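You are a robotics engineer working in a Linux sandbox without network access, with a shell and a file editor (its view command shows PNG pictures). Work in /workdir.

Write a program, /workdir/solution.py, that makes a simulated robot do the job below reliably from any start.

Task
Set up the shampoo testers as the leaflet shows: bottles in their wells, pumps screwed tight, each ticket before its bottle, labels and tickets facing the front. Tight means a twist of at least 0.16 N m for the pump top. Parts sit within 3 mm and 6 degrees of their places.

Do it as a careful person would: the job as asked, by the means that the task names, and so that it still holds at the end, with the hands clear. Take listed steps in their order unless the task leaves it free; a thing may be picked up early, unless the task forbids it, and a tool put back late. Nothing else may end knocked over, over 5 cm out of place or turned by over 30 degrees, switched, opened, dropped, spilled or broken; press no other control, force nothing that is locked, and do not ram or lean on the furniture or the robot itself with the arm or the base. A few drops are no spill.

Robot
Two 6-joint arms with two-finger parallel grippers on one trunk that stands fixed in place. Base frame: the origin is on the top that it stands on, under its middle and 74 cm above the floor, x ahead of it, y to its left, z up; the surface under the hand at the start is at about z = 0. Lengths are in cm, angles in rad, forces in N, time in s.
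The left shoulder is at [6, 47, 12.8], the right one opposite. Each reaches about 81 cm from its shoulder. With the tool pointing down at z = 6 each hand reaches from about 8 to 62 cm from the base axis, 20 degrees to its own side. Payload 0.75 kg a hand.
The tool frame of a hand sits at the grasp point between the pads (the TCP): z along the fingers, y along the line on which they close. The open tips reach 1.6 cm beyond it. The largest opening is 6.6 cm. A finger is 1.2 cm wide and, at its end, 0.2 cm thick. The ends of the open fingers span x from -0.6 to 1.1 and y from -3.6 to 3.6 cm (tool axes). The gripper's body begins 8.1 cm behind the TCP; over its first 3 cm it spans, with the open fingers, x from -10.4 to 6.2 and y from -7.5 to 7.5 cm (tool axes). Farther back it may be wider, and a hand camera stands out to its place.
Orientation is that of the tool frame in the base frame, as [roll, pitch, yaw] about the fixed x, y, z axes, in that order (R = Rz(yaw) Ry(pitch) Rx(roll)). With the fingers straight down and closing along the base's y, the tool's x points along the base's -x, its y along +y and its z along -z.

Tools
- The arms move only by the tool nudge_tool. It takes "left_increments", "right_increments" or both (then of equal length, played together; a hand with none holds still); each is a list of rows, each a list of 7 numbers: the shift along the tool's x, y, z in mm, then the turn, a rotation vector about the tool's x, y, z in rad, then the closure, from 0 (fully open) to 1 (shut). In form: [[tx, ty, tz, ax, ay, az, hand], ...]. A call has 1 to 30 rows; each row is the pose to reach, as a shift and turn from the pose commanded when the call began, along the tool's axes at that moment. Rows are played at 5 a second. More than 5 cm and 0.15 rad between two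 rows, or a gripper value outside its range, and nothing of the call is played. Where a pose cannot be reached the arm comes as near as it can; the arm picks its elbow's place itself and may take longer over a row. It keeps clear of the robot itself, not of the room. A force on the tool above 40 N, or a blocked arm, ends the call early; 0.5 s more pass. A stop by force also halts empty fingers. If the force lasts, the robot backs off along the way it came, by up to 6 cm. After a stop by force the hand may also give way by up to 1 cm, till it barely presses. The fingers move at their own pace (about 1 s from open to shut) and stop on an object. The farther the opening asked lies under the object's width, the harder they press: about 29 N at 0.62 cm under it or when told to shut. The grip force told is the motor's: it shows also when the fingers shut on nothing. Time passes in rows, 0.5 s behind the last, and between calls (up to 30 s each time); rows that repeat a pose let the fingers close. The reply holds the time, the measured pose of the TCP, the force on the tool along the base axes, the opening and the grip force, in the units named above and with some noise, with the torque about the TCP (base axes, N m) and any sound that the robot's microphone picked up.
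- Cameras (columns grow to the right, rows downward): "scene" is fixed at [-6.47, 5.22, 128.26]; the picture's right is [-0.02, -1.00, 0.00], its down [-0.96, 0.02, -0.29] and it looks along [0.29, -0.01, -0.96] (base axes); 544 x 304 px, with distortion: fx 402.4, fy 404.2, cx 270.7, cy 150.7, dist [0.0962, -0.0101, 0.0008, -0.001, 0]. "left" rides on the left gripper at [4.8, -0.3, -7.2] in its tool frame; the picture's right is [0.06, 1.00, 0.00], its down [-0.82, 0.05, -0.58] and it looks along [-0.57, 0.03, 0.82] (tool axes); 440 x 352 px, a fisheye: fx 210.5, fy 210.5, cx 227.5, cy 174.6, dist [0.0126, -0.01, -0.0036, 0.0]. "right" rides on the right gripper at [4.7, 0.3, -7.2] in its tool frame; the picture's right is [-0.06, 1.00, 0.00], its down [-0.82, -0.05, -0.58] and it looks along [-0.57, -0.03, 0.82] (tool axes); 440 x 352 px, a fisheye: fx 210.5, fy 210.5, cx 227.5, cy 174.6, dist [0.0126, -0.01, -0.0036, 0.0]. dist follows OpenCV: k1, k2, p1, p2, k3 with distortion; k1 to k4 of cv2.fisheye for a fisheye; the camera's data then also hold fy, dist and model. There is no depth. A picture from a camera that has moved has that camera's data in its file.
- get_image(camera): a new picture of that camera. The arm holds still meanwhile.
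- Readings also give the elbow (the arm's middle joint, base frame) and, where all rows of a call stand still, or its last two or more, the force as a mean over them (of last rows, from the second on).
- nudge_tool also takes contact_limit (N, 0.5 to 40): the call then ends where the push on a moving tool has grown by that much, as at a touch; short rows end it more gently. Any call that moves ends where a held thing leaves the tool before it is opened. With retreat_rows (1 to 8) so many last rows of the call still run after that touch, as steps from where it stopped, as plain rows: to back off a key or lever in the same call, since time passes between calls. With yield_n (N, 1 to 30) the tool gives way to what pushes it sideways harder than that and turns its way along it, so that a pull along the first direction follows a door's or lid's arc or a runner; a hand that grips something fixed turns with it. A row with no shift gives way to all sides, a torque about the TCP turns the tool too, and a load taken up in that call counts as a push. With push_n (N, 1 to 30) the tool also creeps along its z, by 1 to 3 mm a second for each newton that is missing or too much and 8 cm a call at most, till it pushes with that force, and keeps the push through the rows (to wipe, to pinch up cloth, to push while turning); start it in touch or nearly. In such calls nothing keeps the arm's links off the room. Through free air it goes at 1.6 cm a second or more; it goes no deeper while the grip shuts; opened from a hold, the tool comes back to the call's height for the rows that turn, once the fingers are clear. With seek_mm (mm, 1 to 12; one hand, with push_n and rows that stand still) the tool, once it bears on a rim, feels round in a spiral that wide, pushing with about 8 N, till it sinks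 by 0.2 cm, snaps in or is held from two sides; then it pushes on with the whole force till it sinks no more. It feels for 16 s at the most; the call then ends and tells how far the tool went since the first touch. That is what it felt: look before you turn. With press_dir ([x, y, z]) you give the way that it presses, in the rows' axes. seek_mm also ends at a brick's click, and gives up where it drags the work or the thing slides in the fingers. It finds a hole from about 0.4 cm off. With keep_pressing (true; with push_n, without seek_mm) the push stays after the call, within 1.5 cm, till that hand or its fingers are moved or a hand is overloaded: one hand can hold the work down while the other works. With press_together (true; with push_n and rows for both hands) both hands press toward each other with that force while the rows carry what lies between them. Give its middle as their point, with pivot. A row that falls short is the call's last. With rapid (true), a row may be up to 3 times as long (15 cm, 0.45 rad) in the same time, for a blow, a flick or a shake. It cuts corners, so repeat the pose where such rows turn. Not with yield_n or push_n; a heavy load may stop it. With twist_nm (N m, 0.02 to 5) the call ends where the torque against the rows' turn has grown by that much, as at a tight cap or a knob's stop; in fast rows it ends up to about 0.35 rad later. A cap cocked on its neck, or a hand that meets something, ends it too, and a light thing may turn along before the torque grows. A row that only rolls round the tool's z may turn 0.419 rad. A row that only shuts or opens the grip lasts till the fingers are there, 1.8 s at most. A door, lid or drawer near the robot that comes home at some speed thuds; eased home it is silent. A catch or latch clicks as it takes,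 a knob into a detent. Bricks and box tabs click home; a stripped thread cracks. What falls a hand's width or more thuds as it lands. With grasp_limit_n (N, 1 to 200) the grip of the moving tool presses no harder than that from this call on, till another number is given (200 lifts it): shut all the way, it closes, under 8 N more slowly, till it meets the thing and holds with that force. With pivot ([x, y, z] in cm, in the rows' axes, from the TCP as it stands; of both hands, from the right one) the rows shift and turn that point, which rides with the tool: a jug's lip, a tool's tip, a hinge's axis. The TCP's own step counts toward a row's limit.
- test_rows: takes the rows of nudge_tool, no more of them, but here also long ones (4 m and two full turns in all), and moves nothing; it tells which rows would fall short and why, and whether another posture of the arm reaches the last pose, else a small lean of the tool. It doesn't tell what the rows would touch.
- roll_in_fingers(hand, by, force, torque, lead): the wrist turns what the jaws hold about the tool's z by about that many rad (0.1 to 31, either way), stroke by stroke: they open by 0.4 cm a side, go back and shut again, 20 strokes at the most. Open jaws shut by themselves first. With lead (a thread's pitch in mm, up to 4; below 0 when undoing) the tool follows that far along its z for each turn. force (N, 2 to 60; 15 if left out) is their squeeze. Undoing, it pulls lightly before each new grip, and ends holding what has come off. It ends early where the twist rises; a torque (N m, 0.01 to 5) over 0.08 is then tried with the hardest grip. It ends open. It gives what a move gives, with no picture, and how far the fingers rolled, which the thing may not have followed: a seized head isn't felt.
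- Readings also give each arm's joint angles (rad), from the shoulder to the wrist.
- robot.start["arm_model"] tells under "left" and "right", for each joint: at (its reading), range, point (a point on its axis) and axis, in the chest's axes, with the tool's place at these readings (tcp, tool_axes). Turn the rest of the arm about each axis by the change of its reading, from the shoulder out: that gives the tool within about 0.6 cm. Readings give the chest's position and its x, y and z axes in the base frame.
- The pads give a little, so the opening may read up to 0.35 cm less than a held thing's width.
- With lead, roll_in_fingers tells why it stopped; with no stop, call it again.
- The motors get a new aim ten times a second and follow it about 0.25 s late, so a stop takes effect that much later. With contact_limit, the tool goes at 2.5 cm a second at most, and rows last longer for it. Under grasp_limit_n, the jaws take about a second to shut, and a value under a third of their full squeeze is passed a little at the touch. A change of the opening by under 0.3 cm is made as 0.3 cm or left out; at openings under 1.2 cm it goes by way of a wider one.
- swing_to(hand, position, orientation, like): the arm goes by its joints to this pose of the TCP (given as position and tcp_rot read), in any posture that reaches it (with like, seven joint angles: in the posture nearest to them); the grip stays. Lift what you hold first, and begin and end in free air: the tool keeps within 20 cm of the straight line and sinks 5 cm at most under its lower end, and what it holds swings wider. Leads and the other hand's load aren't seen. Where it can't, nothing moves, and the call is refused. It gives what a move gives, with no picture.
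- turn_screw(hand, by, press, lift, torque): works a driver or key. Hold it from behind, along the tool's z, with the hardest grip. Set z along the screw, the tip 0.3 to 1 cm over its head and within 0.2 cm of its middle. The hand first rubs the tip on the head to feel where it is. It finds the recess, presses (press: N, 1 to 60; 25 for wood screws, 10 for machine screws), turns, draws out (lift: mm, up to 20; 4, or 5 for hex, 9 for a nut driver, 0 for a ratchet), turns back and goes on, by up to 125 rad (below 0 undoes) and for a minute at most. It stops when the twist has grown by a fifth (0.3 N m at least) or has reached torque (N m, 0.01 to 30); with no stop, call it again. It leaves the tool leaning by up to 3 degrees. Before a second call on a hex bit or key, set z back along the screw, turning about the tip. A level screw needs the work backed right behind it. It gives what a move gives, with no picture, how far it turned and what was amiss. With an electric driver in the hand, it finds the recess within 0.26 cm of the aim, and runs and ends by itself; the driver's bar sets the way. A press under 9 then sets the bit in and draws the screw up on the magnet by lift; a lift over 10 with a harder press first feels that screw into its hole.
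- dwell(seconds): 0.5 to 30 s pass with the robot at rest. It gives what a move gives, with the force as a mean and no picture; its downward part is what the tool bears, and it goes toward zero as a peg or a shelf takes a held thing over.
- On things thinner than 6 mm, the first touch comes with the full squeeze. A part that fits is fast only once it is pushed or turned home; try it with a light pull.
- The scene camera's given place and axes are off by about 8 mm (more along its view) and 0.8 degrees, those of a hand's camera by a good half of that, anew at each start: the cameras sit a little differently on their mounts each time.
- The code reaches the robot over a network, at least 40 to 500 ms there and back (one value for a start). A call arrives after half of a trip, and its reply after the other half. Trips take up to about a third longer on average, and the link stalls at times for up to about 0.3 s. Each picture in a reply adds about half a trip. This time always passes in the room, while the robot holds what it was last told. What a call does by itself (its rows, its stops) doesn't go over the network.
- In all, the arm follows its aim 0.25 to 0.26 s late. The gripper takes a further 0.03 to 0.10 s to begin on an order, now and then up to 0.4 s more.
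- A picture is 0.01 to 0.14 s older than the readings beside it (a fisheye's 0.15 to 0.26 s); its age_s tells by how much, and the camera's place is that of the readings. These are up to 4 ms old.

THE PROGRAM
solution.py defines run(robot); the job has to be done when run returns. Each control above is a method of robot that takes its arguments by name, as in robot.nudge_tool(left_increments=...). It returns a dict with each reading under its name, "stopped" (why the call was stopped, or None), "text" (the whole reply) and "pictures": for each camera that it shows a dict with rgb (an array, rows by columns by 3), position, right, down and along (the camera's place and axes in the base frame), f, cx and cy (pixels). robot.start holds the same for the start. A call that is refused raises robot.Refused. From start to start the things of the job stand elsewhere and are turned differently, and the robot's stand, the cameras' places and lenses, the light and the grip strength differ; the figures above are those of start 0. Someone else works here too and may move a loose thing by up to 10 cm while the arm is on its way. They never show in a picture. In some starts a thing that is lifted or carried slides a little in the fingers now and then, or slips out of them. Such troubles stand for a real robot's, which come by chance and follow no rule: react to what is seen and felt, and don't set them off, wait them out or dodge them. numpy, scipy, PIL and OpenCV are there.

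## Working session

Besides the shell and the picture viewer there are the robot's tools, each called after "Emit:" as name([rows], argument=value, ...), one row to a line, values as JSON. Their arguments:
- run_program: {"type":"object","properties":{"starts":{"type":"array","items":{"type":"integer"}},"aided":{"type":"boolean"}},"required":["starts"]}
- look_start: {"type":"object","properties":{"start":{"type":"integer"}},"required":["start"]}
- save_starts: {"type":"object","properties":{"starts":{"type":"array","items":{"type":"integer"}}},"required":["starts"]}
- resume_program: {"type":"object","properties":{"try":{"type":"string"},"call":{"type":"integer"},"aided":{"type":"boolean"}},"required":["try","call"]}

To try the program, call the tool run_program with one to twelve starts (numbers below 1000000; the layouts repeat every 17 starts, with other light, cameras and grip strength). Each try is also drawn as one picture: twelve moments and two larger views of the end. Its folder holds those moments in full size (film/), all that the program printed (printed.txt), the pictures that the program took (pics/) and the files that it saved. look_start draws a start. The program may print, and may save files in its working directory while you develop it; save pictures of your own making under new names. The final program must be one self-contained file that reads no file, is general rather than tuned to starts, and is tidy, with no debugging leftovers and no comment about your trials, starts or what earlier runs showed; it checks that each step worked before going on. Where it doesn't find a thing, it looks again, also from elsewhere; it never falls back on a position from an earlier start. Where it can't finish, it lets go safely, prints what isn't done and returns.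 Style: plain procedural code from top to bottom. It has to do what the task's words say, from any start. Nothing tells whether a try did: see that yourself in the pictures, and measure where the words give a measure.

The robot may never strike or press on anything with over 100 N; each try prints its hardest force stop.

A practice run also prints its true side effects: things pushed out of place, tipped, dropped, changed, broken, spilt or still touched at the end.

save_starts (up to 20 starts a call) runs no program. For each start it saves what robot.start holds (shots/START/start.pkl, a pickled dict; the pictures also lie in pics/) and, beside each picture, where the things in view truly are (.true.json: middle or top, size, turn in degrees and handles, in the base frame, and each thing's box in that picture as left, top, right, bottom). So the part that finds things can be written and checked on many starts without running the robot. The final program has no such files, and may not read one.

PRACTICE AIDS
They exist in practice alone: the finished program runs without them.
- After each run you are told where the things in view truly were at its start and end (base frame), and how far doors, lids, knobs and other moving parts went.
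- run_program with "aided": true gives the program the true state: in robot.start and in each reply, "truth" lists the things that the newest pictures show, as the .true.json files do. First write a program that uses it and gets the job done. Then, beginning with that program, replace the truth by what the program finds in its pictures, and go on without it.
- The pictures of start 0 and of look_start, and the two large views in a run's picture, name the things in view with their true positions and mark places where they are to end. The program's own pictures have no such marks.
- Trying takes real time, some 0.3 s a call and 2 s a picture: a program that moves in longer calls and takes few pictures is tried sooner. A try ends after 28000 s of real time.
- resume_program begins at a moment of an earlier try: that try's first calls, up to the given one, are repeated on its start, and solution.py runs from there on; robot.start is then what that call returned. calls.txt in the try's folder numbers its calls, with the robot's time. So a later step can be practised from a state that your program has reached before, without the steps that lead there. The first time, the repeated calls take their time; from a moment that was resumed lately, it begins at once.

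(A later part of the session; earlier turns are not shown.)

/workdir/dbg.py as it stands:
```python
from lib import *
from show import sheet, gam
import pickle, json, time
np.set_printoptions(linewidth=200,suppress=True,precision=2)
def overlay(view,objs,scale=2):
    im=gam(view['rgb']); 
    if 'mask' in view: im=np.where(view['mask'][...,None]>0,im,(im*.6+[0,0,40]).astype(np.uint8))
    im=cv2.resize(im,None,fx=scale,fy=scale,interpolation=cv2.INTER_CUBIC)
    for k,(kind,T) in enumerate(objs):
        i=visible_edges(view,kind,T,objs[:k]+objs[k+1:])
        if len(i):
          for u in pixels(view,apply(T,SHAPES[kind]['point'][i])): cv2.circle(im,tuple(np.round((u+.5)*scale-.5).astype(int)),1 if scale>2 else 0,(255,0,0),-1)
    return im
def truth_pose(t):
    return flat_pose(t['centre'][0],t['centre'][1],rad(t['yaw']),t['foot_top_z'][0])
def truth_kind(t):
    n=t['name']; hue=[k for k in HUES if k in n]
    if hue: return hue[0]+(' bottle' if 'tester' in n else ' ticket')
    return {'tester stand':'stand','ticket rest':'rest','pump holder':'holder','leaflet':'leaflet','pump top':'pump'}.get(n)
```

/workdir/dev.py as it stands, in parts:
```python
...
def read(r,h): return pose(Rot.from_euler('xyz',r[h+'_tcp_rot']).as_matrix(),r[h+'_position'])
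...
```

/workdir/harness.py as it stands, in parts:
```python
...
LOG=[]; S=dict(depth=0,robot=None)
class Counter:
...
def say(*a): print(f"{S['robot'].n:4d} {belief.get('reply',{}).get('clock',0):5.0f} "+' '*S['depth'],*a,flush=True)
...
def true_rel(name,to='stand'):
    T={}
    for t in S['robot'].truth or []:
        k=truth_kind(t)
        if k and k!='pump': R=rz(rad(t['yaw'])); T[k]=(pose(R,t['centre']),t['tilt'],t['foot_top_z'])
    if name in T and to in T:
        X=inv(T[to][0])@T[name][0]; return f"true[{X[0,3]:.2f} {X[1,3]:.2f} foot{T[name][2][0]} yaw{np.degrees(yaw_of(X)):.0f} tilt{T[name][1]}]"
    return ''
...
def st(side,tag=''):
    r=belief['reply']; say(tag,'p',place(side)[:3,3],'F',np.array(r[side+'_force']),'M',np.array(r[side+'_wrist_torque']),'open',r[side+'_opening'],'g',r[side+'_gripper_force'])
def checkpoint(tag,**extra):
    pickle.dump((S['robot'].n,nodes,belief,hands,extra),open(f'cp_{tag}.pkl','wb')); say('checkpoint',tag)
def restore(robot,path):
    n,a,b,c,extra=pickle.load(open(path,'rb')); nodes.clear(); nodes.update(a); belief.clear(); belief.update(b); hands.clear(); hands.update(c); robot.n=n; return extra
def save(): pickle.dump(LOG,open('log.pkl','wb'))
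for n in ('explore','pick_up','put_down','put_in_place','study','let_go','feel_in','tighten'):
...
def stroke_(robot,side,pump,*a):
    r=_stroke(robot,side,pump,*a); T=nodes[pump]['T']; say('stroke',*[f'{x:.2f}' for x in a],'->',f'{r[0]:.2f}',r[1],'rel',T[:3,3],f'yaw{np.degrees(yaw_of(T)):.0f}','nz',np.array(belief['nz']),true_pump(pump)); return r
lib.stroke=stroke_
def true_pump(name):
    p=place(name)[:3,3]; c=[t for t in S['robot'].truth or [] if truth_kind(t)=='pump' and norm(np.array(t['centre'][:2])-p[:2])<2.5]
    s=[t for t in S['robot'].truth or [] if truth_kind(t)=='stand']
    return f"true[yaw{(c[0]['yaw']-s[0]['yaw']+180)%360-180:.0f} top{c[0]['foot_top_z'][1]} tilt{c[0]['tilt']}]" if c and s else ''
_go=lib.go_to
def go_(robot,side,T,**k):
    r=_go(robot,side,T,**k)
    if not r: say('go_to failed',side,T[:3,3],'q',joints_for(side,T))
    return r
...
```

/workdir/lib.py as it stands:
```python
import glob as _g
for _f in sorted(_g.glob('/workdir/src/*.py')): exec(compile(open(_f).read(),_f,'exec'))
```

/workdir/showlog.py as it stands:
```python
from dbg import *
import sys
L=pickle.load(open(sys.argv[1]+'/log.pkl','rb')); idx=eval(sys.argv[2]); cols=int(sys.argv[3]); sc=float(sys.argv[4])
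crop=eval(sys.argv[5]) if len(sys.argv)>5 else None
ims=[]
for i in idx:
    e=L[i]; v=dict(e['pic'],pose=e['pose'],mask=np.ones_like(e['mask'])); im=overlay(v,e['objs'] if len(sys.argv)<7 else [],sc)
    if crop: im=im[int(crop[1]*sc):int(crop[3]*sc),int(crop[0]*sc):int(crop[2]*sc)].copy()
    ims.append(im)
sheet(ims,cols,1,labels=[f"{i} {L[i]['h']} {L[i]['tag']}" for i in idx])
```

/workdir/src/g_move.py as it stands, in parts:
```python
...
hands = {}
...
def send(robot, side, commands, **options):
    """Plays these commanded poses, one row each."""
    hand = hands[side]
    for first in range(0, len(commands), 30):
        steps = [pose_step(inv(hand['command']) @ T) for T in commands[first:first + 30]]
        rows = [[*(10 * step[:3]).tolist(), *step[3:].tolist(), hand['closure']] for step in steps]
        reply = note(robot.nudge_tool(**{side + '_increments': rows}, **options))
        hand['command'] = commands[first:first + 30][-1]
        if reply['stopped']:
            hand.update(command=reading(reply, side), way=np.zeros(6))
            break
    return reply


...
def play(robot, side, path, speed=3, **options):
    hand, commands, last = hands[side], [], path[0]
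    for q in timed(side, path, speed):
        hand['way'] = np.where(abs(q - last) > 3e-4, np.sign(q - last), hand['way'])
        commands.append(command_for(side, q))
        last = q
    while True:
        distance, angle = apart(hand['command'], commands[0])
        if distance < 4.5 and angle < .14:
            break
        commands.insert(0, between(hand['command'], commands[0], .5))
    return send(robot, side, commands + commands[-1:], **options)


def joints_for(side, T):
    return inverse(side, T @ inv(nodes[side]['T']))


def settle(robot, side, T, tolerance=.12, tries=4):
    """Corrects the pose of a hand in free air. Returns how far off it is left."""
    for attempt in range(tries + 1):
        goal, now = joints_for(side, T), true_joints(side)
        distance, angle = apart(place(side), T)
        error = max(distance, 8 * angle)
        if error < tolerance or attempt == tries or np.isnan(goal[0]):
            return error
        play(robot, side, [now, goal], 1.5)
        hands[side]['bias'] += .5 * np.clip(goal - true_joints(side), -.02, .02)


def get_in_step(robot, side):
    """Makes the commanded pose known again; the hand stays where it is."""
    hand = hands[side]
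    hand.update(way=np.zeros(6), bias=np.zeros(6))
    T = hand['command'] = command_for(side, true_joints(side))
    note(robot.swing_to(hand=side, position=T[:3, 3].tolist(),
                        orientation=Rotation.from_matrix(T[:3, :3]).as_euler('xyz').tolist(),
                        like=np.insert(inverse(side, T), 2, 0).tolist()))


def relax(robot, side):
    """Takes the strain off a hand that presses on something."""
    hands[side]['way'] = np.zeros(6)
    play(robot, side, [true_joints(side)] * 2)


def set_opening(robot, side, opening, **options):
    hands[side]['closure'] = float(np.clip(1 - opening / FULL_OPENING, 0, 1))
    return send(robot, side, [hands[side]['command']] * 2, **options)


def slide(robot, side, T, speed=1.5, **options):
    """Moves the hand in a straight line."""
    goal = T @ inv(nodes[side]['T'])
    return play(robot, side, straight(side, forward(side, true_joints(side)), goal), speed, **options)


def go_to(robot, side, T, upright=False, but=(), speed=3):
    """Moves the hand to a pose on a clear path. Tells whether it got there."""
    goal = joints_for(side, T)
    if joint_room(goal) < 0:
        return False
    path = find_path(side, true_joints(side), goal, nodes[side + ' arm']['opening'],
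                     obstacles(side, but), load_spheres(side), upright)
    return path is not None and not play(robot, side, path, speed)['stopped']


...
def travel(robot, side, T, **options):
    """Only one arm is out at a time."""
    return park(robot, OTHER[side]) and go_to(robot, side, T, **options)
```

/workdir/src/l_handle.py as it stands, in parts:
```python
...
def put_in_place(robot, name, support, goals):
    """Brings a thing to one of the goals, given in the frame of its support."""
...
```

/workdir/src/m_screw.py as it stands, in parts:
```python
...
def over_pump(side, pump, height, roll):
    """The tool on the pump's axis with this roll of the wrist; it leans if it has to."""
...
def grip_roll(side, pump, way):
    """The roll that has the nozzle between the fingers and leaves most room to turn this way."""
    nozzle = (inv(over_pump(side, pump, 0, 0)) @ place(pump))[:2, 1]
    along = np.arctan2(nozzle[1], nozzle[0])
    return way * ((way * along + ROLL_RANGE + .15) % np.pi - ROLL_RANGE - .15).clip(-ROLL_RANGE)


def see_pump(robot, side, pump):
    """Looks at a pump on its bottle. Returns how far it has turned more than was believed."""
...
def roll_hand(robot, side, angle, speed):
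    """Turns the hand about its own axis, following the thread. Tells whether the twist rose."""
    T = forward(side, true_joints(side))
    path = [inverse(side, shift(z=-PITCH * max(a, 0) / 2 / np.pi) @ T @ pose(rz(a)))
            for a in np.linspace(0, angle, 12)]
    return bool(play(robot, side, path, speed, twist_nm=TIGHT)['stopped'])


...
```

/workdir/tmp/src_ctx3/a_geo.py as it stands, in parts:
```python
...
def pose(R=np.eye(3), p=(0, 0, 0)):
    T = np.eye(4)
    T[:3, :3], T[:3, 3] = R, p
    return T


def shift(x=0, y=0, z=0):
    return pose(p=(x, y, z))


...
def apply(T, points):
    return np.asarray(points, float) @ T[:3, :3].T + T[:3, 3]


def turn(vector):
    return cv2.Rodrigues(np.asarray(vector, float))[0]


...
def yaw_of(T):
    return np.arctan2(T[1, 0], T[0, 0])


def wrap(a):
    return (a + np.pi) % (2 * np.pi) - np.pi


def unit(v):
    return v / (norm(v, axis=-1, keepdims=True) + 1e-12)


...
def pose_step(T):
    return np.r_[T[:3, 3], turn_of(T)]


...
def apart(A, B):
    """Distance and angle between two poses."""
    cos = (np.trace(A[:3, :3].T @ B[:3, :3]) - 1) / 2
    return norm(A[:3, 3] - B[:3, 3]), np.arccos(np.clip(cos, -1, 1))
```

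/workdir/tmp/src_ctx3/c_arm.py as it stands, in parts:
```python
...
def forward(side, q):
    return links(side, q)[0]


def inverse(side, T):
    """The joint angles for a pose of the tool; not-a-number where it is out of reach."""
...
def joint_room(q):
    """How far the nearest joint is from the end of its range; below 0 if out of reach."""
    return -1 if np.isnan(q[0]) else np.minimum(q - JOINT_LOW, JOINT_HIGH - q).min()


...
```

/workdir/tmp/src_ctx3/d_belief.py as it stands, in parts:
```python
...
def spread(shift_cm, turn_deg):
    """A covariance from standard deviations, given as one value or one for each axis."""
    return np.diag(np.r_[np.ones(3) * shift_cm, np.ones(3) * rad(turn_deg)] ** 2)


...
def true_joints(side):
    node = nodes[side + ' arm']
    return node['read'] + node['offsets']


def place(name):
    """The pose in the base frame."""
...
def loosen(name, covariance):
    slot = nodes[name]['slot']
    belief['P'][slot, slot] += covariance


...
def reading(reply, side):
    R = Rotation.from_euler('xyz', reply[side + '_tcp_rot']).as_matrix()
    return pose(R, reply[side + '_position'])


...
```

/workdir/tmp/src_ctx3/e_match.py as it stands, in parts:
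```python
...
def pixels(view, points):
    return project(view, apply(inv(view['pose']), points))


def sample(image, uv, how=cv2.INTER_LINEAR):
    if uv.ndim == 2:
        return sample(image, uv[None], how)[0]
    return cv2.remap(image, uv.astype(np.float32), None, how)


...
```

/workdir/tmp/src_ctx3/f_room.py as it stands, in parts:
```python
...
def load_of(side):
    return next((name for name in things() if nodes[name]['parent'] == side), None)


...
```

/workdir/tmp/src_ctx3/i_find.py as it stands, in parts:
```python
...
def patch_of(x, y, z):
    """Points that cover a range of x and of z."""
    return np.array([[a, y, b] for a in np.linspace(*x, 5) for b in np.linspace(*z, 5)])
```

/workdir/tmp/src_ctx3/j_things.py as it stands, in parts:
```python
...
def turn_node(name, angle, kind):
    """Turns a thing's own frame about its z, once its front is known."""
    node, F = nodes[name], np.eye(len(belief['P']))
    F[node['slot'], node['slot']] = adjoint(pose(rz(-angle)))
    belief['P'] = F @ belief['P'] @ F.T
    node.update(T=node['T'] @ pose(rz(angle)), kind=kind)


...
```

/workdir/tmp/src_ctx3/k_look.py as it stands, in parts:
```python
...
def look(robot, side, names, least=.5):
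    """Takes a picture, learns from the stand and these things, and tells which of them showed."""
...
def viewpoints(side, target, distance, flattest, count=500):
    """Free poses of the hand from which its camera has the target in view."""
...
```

```bash
cd /workdir; python - <<'E'
p='src/g_move.py'; s=open(p).read()
s=s.replace("""            hand.update(command=reading(reply, side), way=np.zeros(6))
            break
""","""            get_in_step(robot, side)
            break
""")
s=s.replace("""        hands[side]['bias'] += .5 * np.clip(goal - true_joints(side), -.02, .02)
""","""        bias = hands[side]['bias'] + .5 * (goal - true_joints(side))
        hands[side]['bias'] = np.clip(bias, -.015, .015)
""")
s=s.replace("""    return path is not None and not play(robot, side, path, speed)['stopped']
""","""    hands[side]['bias'] = np.zeros(6)
    if path is None or play(robot, side, path, speed)['stopped']:
        return False
    if apart(place(side), T)[0] > 1.2:
        get_in_step(robot, side)
    return True
""")
s=s.replace("""    return send(robot, side, commands + commands[-1:], **options)""","""    return send(robot, side, commands + commands[-1:] * 2, **options)""")
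open(p,'w').write(s)
p='harness.py'; s=open(p).read()
s=s.replace("""    if not r: say('go_to failed'""","""    e=apart(place(side),T)[0]
    if r and e>.6: say(f'go_to off {e:.2f}',pose_step(inv(T)@place(side))[:3])
    if not r: say('go_to failed'""")
open(p,'w').write(s)
E
cat > solution.py <<'E'
import sys; sys.path.insert(0,'/workdir')
from harness import *
def run(robot):
    robot=Counter(robot)
    try:
        order=restore(robot,'/workdir/runs/029_start17/cp_seated1.pkl')['order']
        side,pump='left','pump 1'
        for s in MIRROR: get_in_step(robot,s)
        set_opening(robot,side,SCREW_OPENING)
        def above():
            V=sorted(viewpoints(side,apply(place(pump),[0,0,3]),18,7),key=lambda T:norm(inverse(side,T)-true_joints(side))); say(len(V))
            assert any(lib.travel(robot,side,T) for T in V[:4])
            say(lib.see_pump(robot,side,pump),belief['nz'],np.degrees(yaw_of(nodes[pump]['T'])),true_pump(pump))
        above()
        roll=grip_roll(side,pump,-1)
        assert lib.travel(robot,side,over_pump(side,pump,OVER_NOZZLE,roll))
        lib.look(robot,side,['fig bottle',pump],.45)
        slide(robot,side,over_pump(side,pump,0,roll),1); say(lib.settle(robot,side,over_pump(side,pump,0,roll),.15))
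        set_opening(robot,side,0,grasp_limit_n=200); st(side,'gripped'); checkpoint('gripped')
        for k in range(8):
            r=lib.roll_hand(robot,side,-.1,1.5); print('      ',true_pump(pump),true_rel('fig bottle'))
            if r or abs(belief['reply'][side+'_wrist_torque'][2])>.3: break
        lib.look(robot,side,['fig bottle'],.45)
        slide(robot,side,shift(z=1.2)@place(side),.5); st(side,'lifted'); print('      ',true_pump(pump),true_rel('fig bottle'))
        for k in range(4):
            r=lib.roll_hand(robot,side,-.2,1.5); print('      ',true_pump(pump),true_rel('fig bottle'))
            if r or abs(belief['reply'][side+'_wrist_torque'][2])>.3: break
        lib.look(robot,side,['fig bottle'],.45)
    finally: save()
E
```

```text
(no output)
```

Emit:
resume_program(try="029_start17", call=360, aided=true)

```text
start 17: the program ran to its end; ended at 677 s after 23 calls; force stops 0; side effects: ts pump2 is still touched; picture: runs/030_start17/film.png
truly, at the start (base frame, cm): tester stand middle [40.1, -0.7, 1.7], turned -93.0 degrees; wild fig tester middle [33.3, 19.0, 5.3], turned -68.0 degrees; wild fig ticket middle [28.6, -0.1, 3.1], turned -93.0 degrees; olive leaf tester middle [46.2, 30.6, 5.3], turned -146.0 degrees; olive leaf ticket middle [28.2, -7.5, 3.1], turned -93.0 degrees; almond tester middle [23.0, 23.1, 5.3], turned 60.0 degrees; almond ticket middle [29.1, 7.4, 3.1], turned -93.0 degrees; pump top middle [23.0, 3.6, 1.3], turned -50.0 degrees; pump top middle [22.5, -19.7, 1.3], turned -175.0 degrees; pump top middle [29.2, -15.6, 0.8], turned 51.0 degrees; ticket rest middle [28.6, -0.1, 1.1], turned -93.0 degrees; pump holder middle [39.7, -24.3, 4.9], turned -93.0 degrees; leaflet middle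 [61.2, 10.6, 13.3], turned -92.0 degrees; lane divider middle [36.5, 42.0, 5.9], turned 0.0 degrees; divider rest middle [36.5, 42.0, 1.5], turned 0.0 degrees
truly, at the end (base frame, cm): tester stand middle [40.1, -0.7, 1.7], turned -93.0 degrees; wild fig tester middle [42.4, 8.7, 6.9], turned -88.0 degrees; wild fig ticket middle [28.7, 0.0, 3.1], turned -93.0 degrees; olive leaf tester middle [42.0, -0.9, 6.1], turned -93.0 degrees; olive leaf ticket middle [28.3, -7.5, 3.1], turned -93.0 degrees; almond tester middle [41.4, -10.2, 6.1], turned -94.0 degrees; almond ticket middle [29.1, 7.5, 3.1], turned -93.0 degrees; pump top middle [23.0, 3.6, 1.3], turned -50.0 degrees; pump top middle [22.5, -19.7, 1.2], turned -175.0 degrees; pump top middle [43.1, 8.3, 9.1], turned 64.0 degrees; leaflet middle [61.2, 10.6, 13.3], turned -92.0 degrees; ticket rest middle [28.7, 0.0, 1.1], turned -93.0 degrees; pump holder middle [39.7, -24.3, 4.9], turned -93.0 degrees; lane divider middle [36.5, 42.0, 5.9], turned 0.0 degrees; divider rest middle [36.5, 42.0, 1.5], turned 0.0 degrees
 363   641  160
 367   650  look#0 stand:86/224 fig bott:75/32 pump 1:79/24 est[-9.49 1.83 0.83 yaw1 tilt0] true[-9.42 2.01 foot0.8 yaw-0 tilt0]
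 367   650  0.0004693027351288455 (np.float64(0.33523918653022183), np.float64(0.3046951219123731)) 147.10346346984747 true[yaw148 top14.0 tilt0]
 371   660  look#1 stand:95/238 fig bott:75/24 pump 1:90/47~0.2,1 est[-9.55 1.84 0.85 yaw1 tilt1] true[-9.42 2.01 foot0.8 yaw-0 tilt0]
 372   663  0.1458903656075239
 373   665  gripped p [42.12  8.6  12.99] F [-2.2  1.7  0.9] M [-0.17 -0.07  0.06] open 3.0 g 33.3
 373   665  checkpoint gripped
 374   667  roll -0.10 did -0.10 False p [42.11  8.62 12.99] F [ 2.7 -3.9 -0.2] M [-0.21 -0.08 -0.09] open 3.0 g 33.1
       true[yaw154 top14.0 tilt1] true[-9.41 1.81 foot0.8 yaw4 tilt1]
 375   667  STOP nudge_tool stopped in row 6 (left hand): the torque grew by the amount asked; the commanded pose is now the measured one
 376   670  roll -0.10 did -0.07 True p [42.15  8.64 12.99] F [-0.5 -0.1  0. ] M [-0.07 -0.04  0.  ] open 3.0 g 33.2
       true[yaw157 top14.0 tilt0] true[-9.41 1.91 foot0.8 yaw5 tilt0]
 378   671  look#2 stand:87/254 fig bott:80/26~0.1,5 est[-9.51 1.80 0.89 yaw6 tilt1] true[-9.41 1.91 foot0.8 yaw5 tilt0]
 379   673  lifted p [42.06  8.66 13.97] F [-3.8  2.8 -5. ] M [-0.05 -0.01 -0.05] open 3.0 g 32.9
       true[yaw157 top15.0 tilt1] true[-9.51 1.80 foot1.8 yaw5 tilt1]
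 380   673  STOP nudge_tool stopped in row 4 (left hand): the torque grew by the amount asked; the commanded pose is now the measured one
 381   676  roll -0.20 did -0.02 True p [42.05  8.66 13.86] F [ 0.7 -1.4 -1.6] M [-0.04  0.01 -0.01] open 3.0 g 33.6
       true[yaw157 top14.9 tilt1] true[-9.41 1.81 foot1.6 yaw5 tilt1]
 383   677  look#3 stand:88/254 fig bott:63/26 est[-9.49 1.74 0.90 yaw6 tilt1] true[-9.51 1.80 foot1.6 yaw5 tilt1]
```

```bash
cd /workdir
python showlog.py runs/030_start17 "[0,1,2]" 3 2 "(110,40,340,260)"
```

```text
(no output)
```

View /workdir/tmp/a.png

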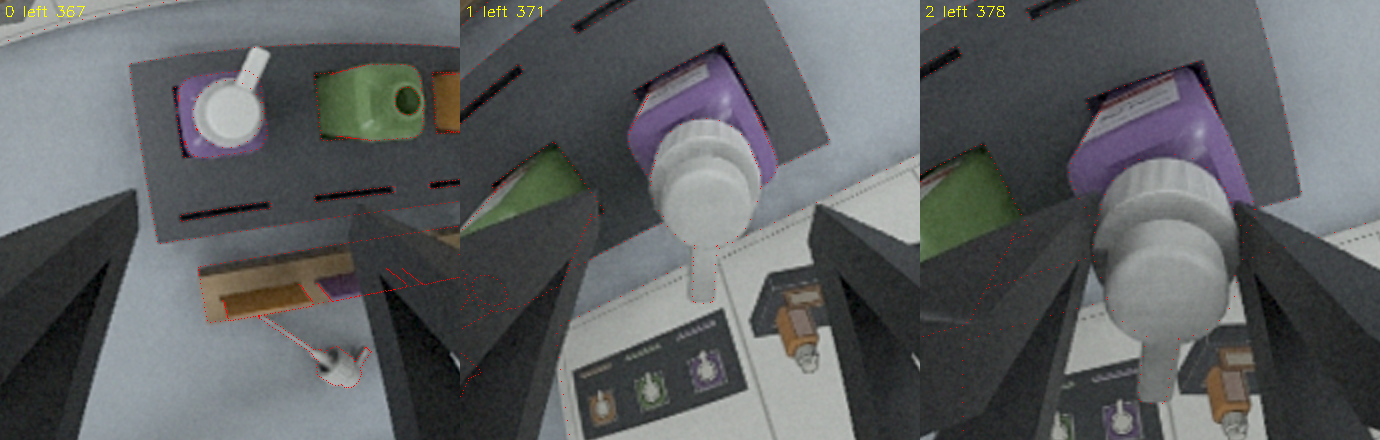

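```bash
cd /workdir; cat > src/m_screw.py <<'E'


# ---------------------------------------------------------------- screwing the pumps on
# The fingers take the collar from above, with the nozzle between them. Turns count clockwise.

SEATED, PITCH, THREAD = 9.8, .3, 4 * np.pi
COLLAR_GRIP, OVER_NOZZLE, SCREW_OPENING = 2.3, 3.4, 4.8
ROLL_RANGE, LONGEST_ROLL = 2.7, 3.3
TIGHT = .22


def over_pump(side, pump, height, roll):
    """The tool on the pump's axis with this roll of the wrist; it leans if it has to."""
    point = place(pump)[:3, 3] + [0, 0, COLLAR_GRIP + height]
    axis = unit(np.cross([0, 0, 1], SHOULDER[side] - point))
    for lean in rad(np.arange(0, 16, .5)):
        q = joints_for(side, pose(turn(lean * axis) @ DOWN, point))
        q[5] = MIRROR[side] * roll
        if joint_room(q) > .02:
            break
    return forward(side, q) @ nodes[side]['T']


def grip_roll(side, pump):
    """The roll that has the nozzle between the fingers and leaves the most room to turn."""
    x, y = (inv(over_pump(side, pump, 0, 0)) @ place(pump))[:2, 1]
    return max((np.arctan2(y, x) + ROLL_RANGE + .15) % np.pi - .15, 0) - ROLL_RANGE


def see_nozzle(robot, side, pump):
    """From straight above, the nozzle shows white on the dark stand. Tells whether it did."""
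    poses = sorted(viewpoints(side, apply(place(pump), [0, 0, 3]), 18, 6),
                   key=lambda T: norm(inverse(side, T) - true_joints(side)))
    if not any(travel(robot, side, T) for T in poses[:4]):
        return False
    nodes[pump]['kind'] = 'pump axis'
    view = look(robot, side, [nodes[pump]['parent'], pump], .45)
    angles = rad(np.arange(-180, 180, 3))
    rays = [apply(place(pump) @ pose(rz(a)), patch_of((-.25, .25), 0, (1.9, 2.6)) @ rx(-np.pi / 2)
                  + [0, 0, 3.1]) for a in angles]
    white = sample(view['image'].min(2), pixels(view, np.array(rays))).mean(1)
    best = angles[white.argmax()]
    turn_node(pump, best, 'pump')
    belief['nz'] = (white.max(), white[abs(wrap(angles - best)) > .5].max(), np.degrees(best))
    return pump in view['found'] and white.max() > 1.3 * white[abs(wrap(angles - best)) > .5].max()


def roll_hand(robot, side, angle, speed):
    """Turns the hand about its own axis, following the thread. Tells whether the twist rose."""
    T = forward(side, true_joints(side))
    path = [inverse(side, shift(z=-PITCH * a / 2 / np.pi) @ T @ pose(rz(a)))
            for a in np.linspace(0, angle, 12)]
    return bool(play(robot, side, path, speed, twist_nm=TIGHT)['stopped'])


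def grip_collar(robot, side, pump, roll):
    """Tells whether the fingers have come down round the pump and hold its collar."""
    if not travel(robot, side, over_pump(side, pump, OVER_NOZZLE, roll)):
        return False
    look(robot, side, [nodes[pump]['parent'], pump], .45)
    for height in (OVER_NOZZLE - .3, 1.6, 0):
        if not reach(robot, side, over_pump(side, pump, height, roll), .15):
            return False
    reply = set_opening(robot, side, 0, grasp_limit_n=200)
    return abs(reply[side + '_opening'] - 2 * COLLAR_RADIUS) < .35


def stroke(robot, side, pump, left):
    """One turn of the wrist, slow near the thread's end. Returns the turn and if it was stopped."""
    roll, turned_by, stopped = grip_roll(side, pump), 0, False
    if grip_collar(robot, side, pump, roll):
        room = ROLL_RANGE - roll
        brisk = np.clip(left - .6, 0, min(room, LONGEST_ROLL))
        stopped = brisk > .1 and roll_hand(robot, side, brisk, 4.2)
        if not stopped and left - brisk < .7 and room - brisk > 1:
            stopped = roll_hand(robot, side, 1.1, 1.5)
        turned_by = MIRROR[side] * true_joints(side)[5] - roll
        turn_node(pump, -turned_by, 'pump')
        loosen(pump, spread((.05, .05, .2), 1))
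        loosen(nodes[pump]['parent'], spread((.1, .1, FIXED), (.5, .5, 4)))
    relax(robot, side)
    set_opening(robot, side, SCREW_OPENING)
    slide(robot, side, over_pump(side, pump, OVER_NOZZLE, roll + turned_by))
    return turned_by, stopped


def tighten(robot, pump):
    """Screws a seated pump on until the twist rises at the end of its thread."""
    side = min(MIRROR, key=lambda s: norm(SHOULDER[s] - place(pump)[:3, 3]))
    set_opening(robot, side, SCREW_OPENING)
    total = 0
    for _ in range(10):
        if see_nozzle(robot, side, pump):
            turned_by, stopped = stroke(robot, side, pump, THREAD - total)
            total += turned_by
            if stopped and total > THREAD - 1:
                return True
    return False
E
python - <<'E'
p='/workdir/src/g_move.py'; s=open(p).read()
s=s.replace('''def go_to(''','''def reach(robot, side, T, tolerance):
    """Moves the hand a short way and corrects its pose. Tells whether nothing was in the way."""
    slide(robot, side, T, 1)
    return apart(place(side), T)[0] < 1 and settle(robot, side, T, tolerance, 3) < .5


def go_to(''')
open(p,'w').write(s)
p='/workdir/harness.py'; s=open(p).read()
s=s.replace("'nz',np.array(belief['nz']),true_pump(pump)); return r","true_pump(pump),true_rel(nodes[pump]['parent'])); return r")
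s=s.replace("lib.stroke=stroke_","""lib.stroke=stroke_
_sn=lib.see_nozzle
def sn_(robot,side,pump):
    r=_sn(robot,side,pump); T=nodes[pump]['T']; say('see_nozzle',r,np.array(belief.get('nz')),T[:3,3],f'yaw{np.degrees(yaw_of(T)):.0f}',true_pump(pump)); return r
lib.see_nozzle=sn_""")
open(p,'w').write(s)
E
python -c "
from lib import *
print((patch_of((-.25, .25), 0, (1.9, 2.6)) @ rx(-np.pi / 2))[[0,-1]])"
cat > solution.py <<'E'
import sys; sys.path.insert(0,'/workdir')
from harness import *
def run(robot):
    robot=Counter(robot)
    try:
        order=restore(robot,'/workdir/runs/029_start17/cp_seated1.pkl')['order']
        for s in MIRROR: get_in_step(robot,s)
        for p,h in zip(PUMPS,order):
            ok=lib.put_in_place(robot,p,h+' bottle',[shift(z=SEATED)@pose(rz(a)) for a in rad(np.arange(0,360,15))])
            checkpoint('seated'+p[-1],order=order)
            if not ok or not lib.tighten(robot,p): break
            say('TIGHT',lib.see_nozzle(robot,'left' if h!='almond' else 'right',p))
        checkpoint('pumps',order=order)
    finally: save()
E
```

```text
[[-2.50000000e-01 -1.90000000e+00  1.16341446e-16]
 [ 2.50000000e-01 -2.60000000e+00  1.59204084e-16]]
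```

Emit:
resume_program(try="029_start17", call=360, aided=true)

```text
start 17: the program ran to its end; ended at 1254 s after 320 calls; force stops 0; side effects: none; picture: runs/031_start17/film.png
truly, at the start (base frame, cm): tester stand middle [40.1, -0.7, 1.7], turned -93.0 degrees; wild fig tester middle [33.3, 19.0, 5.3], turned -68.0 degrees; wild fig ticket middle [28.6, -0.1, 3.1], turned -93.0 degrees; olive leaf tester middle [46.2, 30.6, 5.3], turned -146.0 degrees; olive leaf ticket middle [28.2, -7.5, 3.1], turned -93.0 degrees; almond tester middle [23.0, 23.1, 5.3], turned 60.0 degrees; almond ticket middle [29.1, 7.4, 3.1], turned -93.0 degrees; pump top middle [23.0, 3.6, 1.3], turned -50.0 degrees; pump top middle [22.5, -19.7, 1.3], turned -175.0 degrees; pump top middle [29.2, -15.6, 0.8], turned 51.0 degrees; ticket rest middle [28.6, -0.1, 1.1], turned -93.0 degrees; pump holder middle [39.7, -24.3, 4.9], turned -93.0 degrees; leaflet middle [61.2, 10.6, 13.3], turned -92.0 degrees; lane divider middle [36.5, 42.0, 5.9], turned 0.0 degrees; divider rest middle [36.5, 42.0, 1.5], turned 0.0 degrees
truly, at the end (base frame, cm): tester stand middle [40.1, -0.7, 1.7], turned -93.0 degrees; wild fig tester middle [42.5, 8.6, 6.1], turned -99.0 degrees; wild fig ticket middle [28.7, 0.0, 3.1], turned -93.0 degrees; olive leaf tester middle [41.9, -0.8, 6.1], turned -98.0 degrees; olive leaf ticket middle [28.3, -7.5, 3.1], turned -93.0 degrees; almond tester middle [41.4, -10.2, 6.1], turned -94.0 degrees; almond ticket middle [29.1, 7.5, 3.1], turned -93.0 degrees; pump top middle [23.0, 3.6, 1.3], turned -50.0 degrees; pump top middle [41.6, -0.2, 7.7], turned -155.0 degrees; pump top middle [43.1, 8.3, 7.6], turned 59.0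 degrees; ticket rest middle [28.7, 0.0, 1.1], turned -93.0 degrees; leaflet middle [61.2, 10.6, 13.3], turned -92.0 degrees; new bud box middle [28.0, 53.2, 3.8], turned 86.0 degrees; pump holder middle [39.7, -24.3, 4.9], turned -93.0 degrees; lane divider middle [36.5, 42.0, 5.9], turned 0.0 degrees; new bud box middle [36.8, 53.2, 3.8], turned -93.0 degrees
87/32 pump 2:81/48~0.2,1 est[0.05 1.89 1.00 yaw-4 tilt1] true[0.01 1.80 foot0.8 yaw-4 tilt0]
 604  1107   stroke 6.44 -> 0.00 False rel [0.03 0.02 9.64] yaw-91 true[yaw-98 top13.7 tilt0] true[0.01 1.80 foot0.8 yaw-4 tilt0]
 607  1114   look#31 stand:82/163 olive bo:91/37 pump 2:93/24 est[0.05 1.89 1.01 yaw-4 tilt1] true[0.01 1.80 foot0.8 yaw-4 tilt0]
 607  1114   see_nozzle True [ 1.32  0.45 -3.  ] [0.03 0.02 9.65] yaw-94 true[yaw-98 top13.7 tilt0]
 610  1122   look#32 stand:90/155 olive bo:86/32 pump 2:81/49 est[0.06 1.87 1.01 yaw-4 tilt1] true[0.01 1.80 foot0.8 yaw-4 tilt0]
 622  1145   roll 3.15 did 3.15 False p [41.66 -0.93 12.29] F [3.9 5.1 7.3] M [-0.17  0.19  0.05] open 2.98 g 32.9
 625  1150   stroke 6.44 -> 3.15 False rel [0.03 0.02 9.62] yaw85 true[yaw82 top13.5 tilt0] true[0.01 1.80 foot0.8 yaw-6 tilt0]
 628  1153   look#33 stand:91/222 olive bo:90/37 pump 2:92/24 est[0.04 1.87 1.01 yaw-6 tilt1] true[0.01 1.80 foot0.8 yaw-6 tilt0]
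 628  1153   see_nozzle True [1.24 0.45 3.  ] [0.03 0.02 9.6 ] yaw88 true[yaw82 top13.5 tilt0]
 632  1164   look#34 stand:88/156 olive bo:91/33 pump 2:88/39 est[0.07 1.82 1.01 yaw-6 tilt1] true[0.01 1.80 foot0.8 yaw-6 tilt0]
 643  1181   stroke 3.29 -> 0.00 False rel [0.04 0.02 9.48] yaw88 true[yaw82 top13.5 tilt0] true[0.01 1.80 foot0.8 yaw-6 tilt0]
 646  1188   look#35 stand:84/165 olive bo:89/38 pump 2:94/24 est[0.07 1.83 1.01 yaw-6 tilt1] true[0.01 1.80 foot0.8 yaw-6 tilt0]
 646  1188   see_nozzle True [1.25 0.45 0.  ] [0.04 0.01 9.48] yaw88 true[yaw82 top13.5 tilt0]
 649  1196   look#36 stand:88/157 olive bo:89/33 pump 2:82/39 est[0.09 1.81 1.01 yaw-6 tilt1] true[0.01 1.80 foot0.8 yaw-6 tilt0]
 659  1218   roll 2.69 did 2.68 False p [41.58 -1.05 14.24] F [2.4 2.5 1.2] M [-0.17  0.17  0.07] open 2.13 g 33.3
 662  1223   stroke 3.29 -> 2.69 False rel [0.04 0.01 9.47] yaw-65 true[yaw-62 top13.4 tilt0] true[0.01 1.80 foot0.8 yaw-5 tilt0]
 665  1226   look#37 stand:86/189 olive bo:89/38 pump 2:86/24 est[0.08 1.83 1.02 yaw-4 tilt1] true[0.01 1.80 foot0.8 yaw-5 tilt0]
 665  1226   see_nozzle True [1.33 0.49 6.  ] [0.04 0.01 9.47] yaw-59 true[yaw-62 top13.4 tilt0]
 669  1237   look#38 stand:82/219 olive bo:90/32 pump 2:80/42 est[0.11 1.81 1.01 yaw-4 tilt1] true[0.01 1.80 foot0.8 yaw-5 tilt0]
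 677  1249   settle 0.95 [-0.14 -0.13 -0.93]
 680  1254   stroke 0.60 -> 0.00 False rel [0.04 0.01 9.33] yaw-60 true[yaw-62 top13.4 tilt0] true[0.01 1.80 foot0.8 yaw-5 tilt0]
 680  1254  tighten -> False 
 680  1254  checkpoint pumps
```

```bash
cd /workdir; grep -v 'look#' runs/031_start17/printed.txt | cut -c1-170 | head -70
```

```text
 362   639  put_in_place pump 1 fig bottle
 362   639  checkpoint seated1
 362   639  tighten pump 1
 367   650   see_nozzle True [1.29 0.49 0.  ] [-0.08 -0.03  9.82] yaw147 true[yaw148 top14.0 tilt0]
 382   682   roll 2.90 did 2.90 False p [42.26  8.66 12.73] F [ 3.3 -4.2  0.1] M [-0.2  -0.14  0.09] open 2.98 g 33.0
 385   687   stroke 12.57 -> 2.90 False rel [-0.04 -0.04 10.02] yaw-17 true[yaw-16 top13.8 tilt0] true[-9.32 2.02 foot0.8 yaw-0 tilt0]
 388   690   see_nozzle True [1.19 0.55 0.  ] [-0.02 -0.02 10.01] yaw-17 true[yaw-16 top13.8 tilt0]
 400   719   roll 3.15 did 3.15 False p [42.25  8.5  12.67] F [ 3.2 -5.4 -0.4] M [-0.25  0.03  0.09] open 2.98 g 32.5
 403   724   stroke 9.67 -> 3.15 False rel [-0.01 -0.03  9.92] yaw162 true[yaw164 top13.7 tilt0] true[-9.41 1.91 foot0.8 yaw-6 tilt0]
 406   727   see_nozzle True [1.32 0.54 6.  ] [-0.01 -0.01  9.87] yaw168 true[yaw164 top13.7 tilt0]
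 417   754   roll 3.18 did 3.18 False p [42.25  8.64 12.75] F [ 4.8 -4.4 -0.4] M [ 0.14 -0.06  0.07] open 3.0 g 32.9
 420   759   stroke 6.52 -> 3.18 False rel [ 0.01 -0.02  9.72] yaw-13 true[yaw-18 top13.5 tilt0] true[-9.41 1.91 foot0.8 yaw-6 tilt0]
 423   763   see_nozzle True [1.22 0.54 0.  ] [ 0.03 -0.01  9.73] yaw-12 true[yaw-18 top13.5 tilt0]
 432   786   roll 2.74 did 2.75 False p [42.21  8.64 12.79] F [ 2.  -0.8  0.2] M [-0.05 -0.05  0.04] open 3.0 g 32.9
 435   791   stroke 3.34 -> 2.75 False rel [ 0.03 -0.02  9.61] yaw-170 true[yaw-174 top13.4 tilt0] true[-9.41 1.91 foot0.8 yaw-6 tilt0]
 438   794   see_nozzle True [1.31 0.53 0.  ] [0.04 0.   9.61] yaw-170 true[yaw-174 top13.4 tilt0]
 450   818   settle 0.24 [ 0.03 -0.   -0.24]
 452   819   STOP nudge_tool stopped in row 15 (left hand): the torque grew by the amount asked; the commanded pose is now the measured one
 453   826   roll 1.10 did 0.59 True p [42.31  8.47 12.91] F [ 3.  -3.3  0.8] M [-0.02  0.06 -0.01] open 2.98 g 32.8
 456   831   stroke 0.60 -> 0.59 True rel [ 0.04 -0.02  9.49] yaw156 true[yaw152 top13.4 tilt0] true[-9.41 1.91 foot0.8 yaw-6 tilt0]
 459   837  see_nozzle True [1.07 0.5  3.  ] [ 0.04 -0.01  9.51] yaw159 true[yaw152 top13.4 tilt0]
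 459   837  TIGHT True
 459   837  put_in_place pump 2 olive bottle
 459   837   plan_move pump 2 -> <right tilt80 w3.1 c1.5 final> 
 459   837   pick_up pump 2 <right tilt80 w3.1 c1.5 final>
 472   861   put_down pump 2 <right tilt80 w3.1 c1.5 final>
 480   877    settle 0.26 [0.26 0.02 0.02]
 487   887    lower 3.2 -> True 2.97 Fz 1.4
 497   901    lower 1.2 -> True 1.04 Fz 1.8
 498   903    lower 0 -> True -0.01 Fz 2.3
 503   909  checkpoint seated2
 503   909  tighten pump 2
 508   920   see_nozzle True [ 1.33  0.46 -6.  ] [ 0.04  0.02 10.01] yaw-107 true[yaw-108 top14.0 tilt0]
 519   941   settle 0.95 [-0.23 -0.07 -0.92]
 522   945   stroke 12.57 -> 0.00 False rel [ 0.04 -0.    9.97] yaw-107 true[yaw-108 top14.0 tilt0] true[0.20 1.91 foot0.8 yaw-0 tilt0]
 525   953   see_nozzle True [1.32 0.5  0.  ] [0.03 0.   9.96] yaw-107 true[yaw-108 top14.0 tilt0]
 532   967   settle 0.27 [-0.22 -0.16  0.02]
 536   973   settle 0.71 [ 0.23  0.04 -0.67]
 539   977   stroke 12.57 -> 0.00 False rel [ 0.03 -0.01  9.94] yaw-107 true[yaw-108 top14.0 tilt0] true[0.20 1.91 foot0.8 yaw-0 tilt0]
 542   985   see_nozzle True [1.32 0.49 0.  ] [ 0.03 -0.    9.94] yaw-107 true[yaw-108 top14.0 tilt0]
 543   991   go_to off 0.67 [-0.14 -0.04  0.65]
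 549   998   settle 0.88 [-0.07  0.01 -0.88]
 552  1002   stroke 12.57 -> 0.00 False rel [ 0.04 -0.01  9.94] yaw-107 true[yaw-108 top14.0 tilt0] true[0.20 1.91 foot0.8 yaw-0 tilt0]
 555  1010   see_nozzle True [1.33 0.47 0.  ] [ 0.03 -0.01  9.94] yaw-107 true[yaw-108 top14.0 tilt0]
 562  1024   settle 0.26 [ 0.03 -0.12  0.23]
 566  1030   settle 0.33 [ 0.12 -0.06  0.31]
 569  1041   roll 3.00 did 3.00 False p [41.68 -0.97 12.81] F [-0.9 -1.1  3.1] M [-0.04 -0.04  0.05] open 3.0 g 33.3
 572  1046   stroke 12.57 -> 2.99 False rel [ 0.04 -0.01  9.93] yaw82 true[yaw81 top13.8 tilt0] true[0.01 1.80 foot0.8 yaw-6 tilt0]
 575  1049   see_nozzle True [1.25 0.45 3.  ] [0.03 0.01 9.93] yaw85 true[yaw81 top13.8 tilt0]
 583  1066   settle 0.33 [-0.03 -0.05  0.32]
 590  1082   roll 3.13 did 3.13 False p [41.76 -1.09 12.93] F [-4.7 -6.  -0.1] M [ 0.06 -0.13  0.07] open 3.02 g 32.6
 593  1087   stroke 9.57 -> 3.13 False rel [0.04 0.01 9.79] yaw-95 true[yaw-98 top13.7 tilt0] true[0.01 1.80 foot0.8 yaw-4 tilt0]
 596  1090   see_nozzle True [1.34 0.53 3.  ] [0.03 0.02 9.8 ] yaw-92 true[yaw-98 top13.7 tilt0]
 604  1107   stroke 6.44 -> 0.00 False rel [0.03 0.02 9.64] yaw-91 true[yaw-98 top13.7 tilt0] true[0.01 1.80 foot0.8 yaw-4 tilt0]
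 607  1114   see_nozzle True [ 1.32  0.45 -3.  ] [0.03 0.02 9.65] yaw-94 true[yaw-98 top13.7 tilt0]
 622  1145   roll 3.15 did 3.15 False p [41.66 -0.93 12.29] F [3.9 5.1 7.3] M [-0.17  0.19  0.05] open 2.98 g 32.9
 625  1150   stroke 6.44 -> 3.15 False rel [0.03 0.02 9.62] yaw85 true[yaw82 top13.5 tilt0] true[0.01 1.80 foot0.8 yaw-6 tilt0]
 628  1153   see_nozzle True [1.24 0.45 3.  ] [0.03 0.02 9.6 ] yaw88 true[yaw82 top13.5 tilt0]
 643  1181   stroke 3.29 -> 0.00 False rel [0.04 0.02 9.48] yaw88 true[yaw82 top13.5 tilt0] true[0.01 1.80 foot0.8 yaw-6 tilt0]
 646  1188   see_nozzle True [1.25 0.45 0.  ] [0.04 0.01 9.48] yaw88 true[yaw82 top13.5 tilt0]
 659  1218   roll 2.69 did 2.68 False p [41.58 -1.05 14.24] F [2.4 2.5 1.2] M [-0.17  0.17  0.07] open 2.13 g 33.3
 662  1223   stroke 3.29 -> 2.69 False rel [0.04 0.01 9.47] yaw-65 true[yaw-62 top13.4 tilt0] true[0.01 1.80 foot0.8 yaw-5 tilt0]
 665  1226   see_nozzle True [1.33 0.49 6.  ] [0.04 0.01 9.47] yaw-59 true[yaw-62 top13.4 tilt0]
 677  1249   settle 0.95 [-0.14 -0.13 -0.93]
 680  1254   stroke 0.60 -> 0.00 False rel [0.04 0.01 9.33] yaw-60 true[yaw-62 top13.4 tilt0] true[0.01 1.80 foot0.8 yaw-5 tilt0]
 680  1254  tighten -> False 
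 680  1254  checkpoint pumps
```

```bash
cd /workdir; python - <<'E'
p='/workdir/harness.py'; s=open(p).read()
s=s.replace("def save(): pickle.dump(LOG,open('log.pkl','wb'))","""MOVES=[]
_send=lib.send
def send_(robot,side,commands,**o):
    import inspect
    e=dict(n=robot.n,side=side,before=nodes[side+' arm']['read'].copy(),last=inverse(side,hands[side]['command']),cmd=[inverse(side,T) for T in commands],way=hands[side]['way'].copy(),bias=hands[side]['bias'].copy(),o=o,who=[f.function for f in inspect.stack()[1:5]],load=load_of(side))
    r=_send(robot,side,commands,**o); e.update(after=inverse(side,reading(r,side)),stopped=r['stopped'],F=r[side+'_force'],sag=sag(side,true_joints(side))); MOVES.append(e); return r
lib.send=send_
def save(): pickle.dump(LOG,open('log.pkl','wb')); pickle.dump(MOVES,open('moves.pkl','wb'))""")
open(p,'w').write(s)
E
cat > solution.py <<'E'
import sys; sys.path.insert(0,'/workdir')
from harness import *
def run(robot):
    robot=Counter(robot)
    try:
        order=restore(robot,'/workdir/runs/031_start17/cp_seated2.pkl')['order']
        side,pump='left','pump 2'
        side=min(MIRROR, key=lambda s: norm(SHOULDER[s] - place(pump)[:3, 3]))
        set_opening(robot, side, SCREW_OPENING)
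        lib.travel(robot,side,over_pump(side,pump,4,0))
        rng=np.random.default_rng(0)
        # small steps in free air, plain Cartesian commands, near and far
        for back in (0,3,12):
            T=shift(*back*unit((SHOULDER[side]-place(pump)[:3,3])*[1,1,0]))@over_pump(side,pump,4,0)
            lib.slide(robot,side,T); C=hands[side]['command']
            for z in list(np.arange(0,1.7,.2))+list(np.arange(1.4,-.1,-.2)):
                lib.send(robot,side,[shift(z=z)@C]*3 if back else [shift(*z*.4*unit((SHOULDER[side]-place(pump)[:3,3])*[1,1,0]))@shift(z=z)@C]*3)
            for k in range(6):
                X=shift(*rng.normal(size=3)*.15)@shift(z=1-k%2)@T if back else over_pump(side,pump,5-k%2,0)
                lib.slide(robot,side,X,1); lib.settle(robot,side,X,.1,4)
    finally: save()
E
```

```text
(no output)
```

Emit:
resume_program(try="031_start17", call=503)

```text
start 17: the program ran to its end; ended at 1094 s after 125 calls; force stops 0; side effects: none; picture: runs/032_start17/film.png
truly, at the start (base frame, cm): tester stand middle [40.1, -0.7, 1.7], turned -93.0 degrees; wild fig tester middle [33.3, 19.0, 5.3], turned -68.0 degrees; wild fig ticket middle [28.6, -0.1, 3.1], turned -93.0 degrees; olive leaf tester middle [46.2, 30.6, 5.3], turned -146.0 degrees; olive leaf ticket middle [28.2, -7.5, 3.1], turned -93.0 degrees; almond tester middle [23.0, 23.1, 5.3], turned 60.0 degrees; almond ticket middle [29.1, 7.4, 3.1], turned -93.0 degrees; pump top middle [23.0, 3.6, 1.3], turned -50.0 degrees; pump top middle [22.5, -19.7, 1.3], turned -175.0 degrees; pump top middle [29.2, -15.6, 0.8], turned 51.0 degrees; ticket rest middle [28.6, -0.1, 1.1], turned -93.0 degrees; pump holder middle [39.7, -24.3, 4.9], turned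 -93.0 degrees; leaflet middle [61.2, 10.6, 13.3], turned -92.0 degrees; lane divider middle [36.5, 42.0, 5.9], turned 0.0 degrees; divider rest middle [36.5, 42.0, 1.5], turned 0.0 degrees
truly, at the end (base frame, cm): tester stand middle [40.1, -0.7, 1.7], turned -93.0 degrees; wild fig tester middle [42.5, 8.6, 6.1], turned -99.0 degrees; wild fig ticket middle [28.7, 0.0, 3.1], turned -93.0 degrees; olive leaf tester middle [42.0, -1.0, 6.1], turned -93.0 degrees; olive leaf ticket middle [28.3, -7.5, 3.1], turned -93.0 degrees; almond tester middle [41.4, -10.2, 6.1], turned -94.0 degrees; almond ticket middle [29.1, 7.5, 3.1], turned -93.0 degrees; pump top middle [23.0, 3.6, 1.3], turned -50.0 degrees; pump top middle [42.2, -0.3, 8.2], turned 159.0 degrees; pump top middle [43.1, 8.3, 7.6], turned 59.0 degrees; ticket rest middle [28.7, 0.0, 1.1], turned -93.0 degrees; pump holder middle [39.7, -24.3, 4.9], turned -93.0 degrees; new bud box middle [28.0, 53.2, 3.8], turned 86.0 degrees; lane divider middle [36.5, 42.0, 5.9], turned 0.0 degrees; new bud box middle [36.8, 53.2, 3.8], turned -93.0 degrees; divider rest middle [36.5, 42.0, 1.5], turned 0.0 degrees
 529   950  settle 1.31 [-0.12 -0.05 -1.3 ]
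 551   983  settle 0.20 [ 0.13 -0.03  0.15]
 587  1035  settle 0.26 [-0.06 -0.06 -0.24]
```

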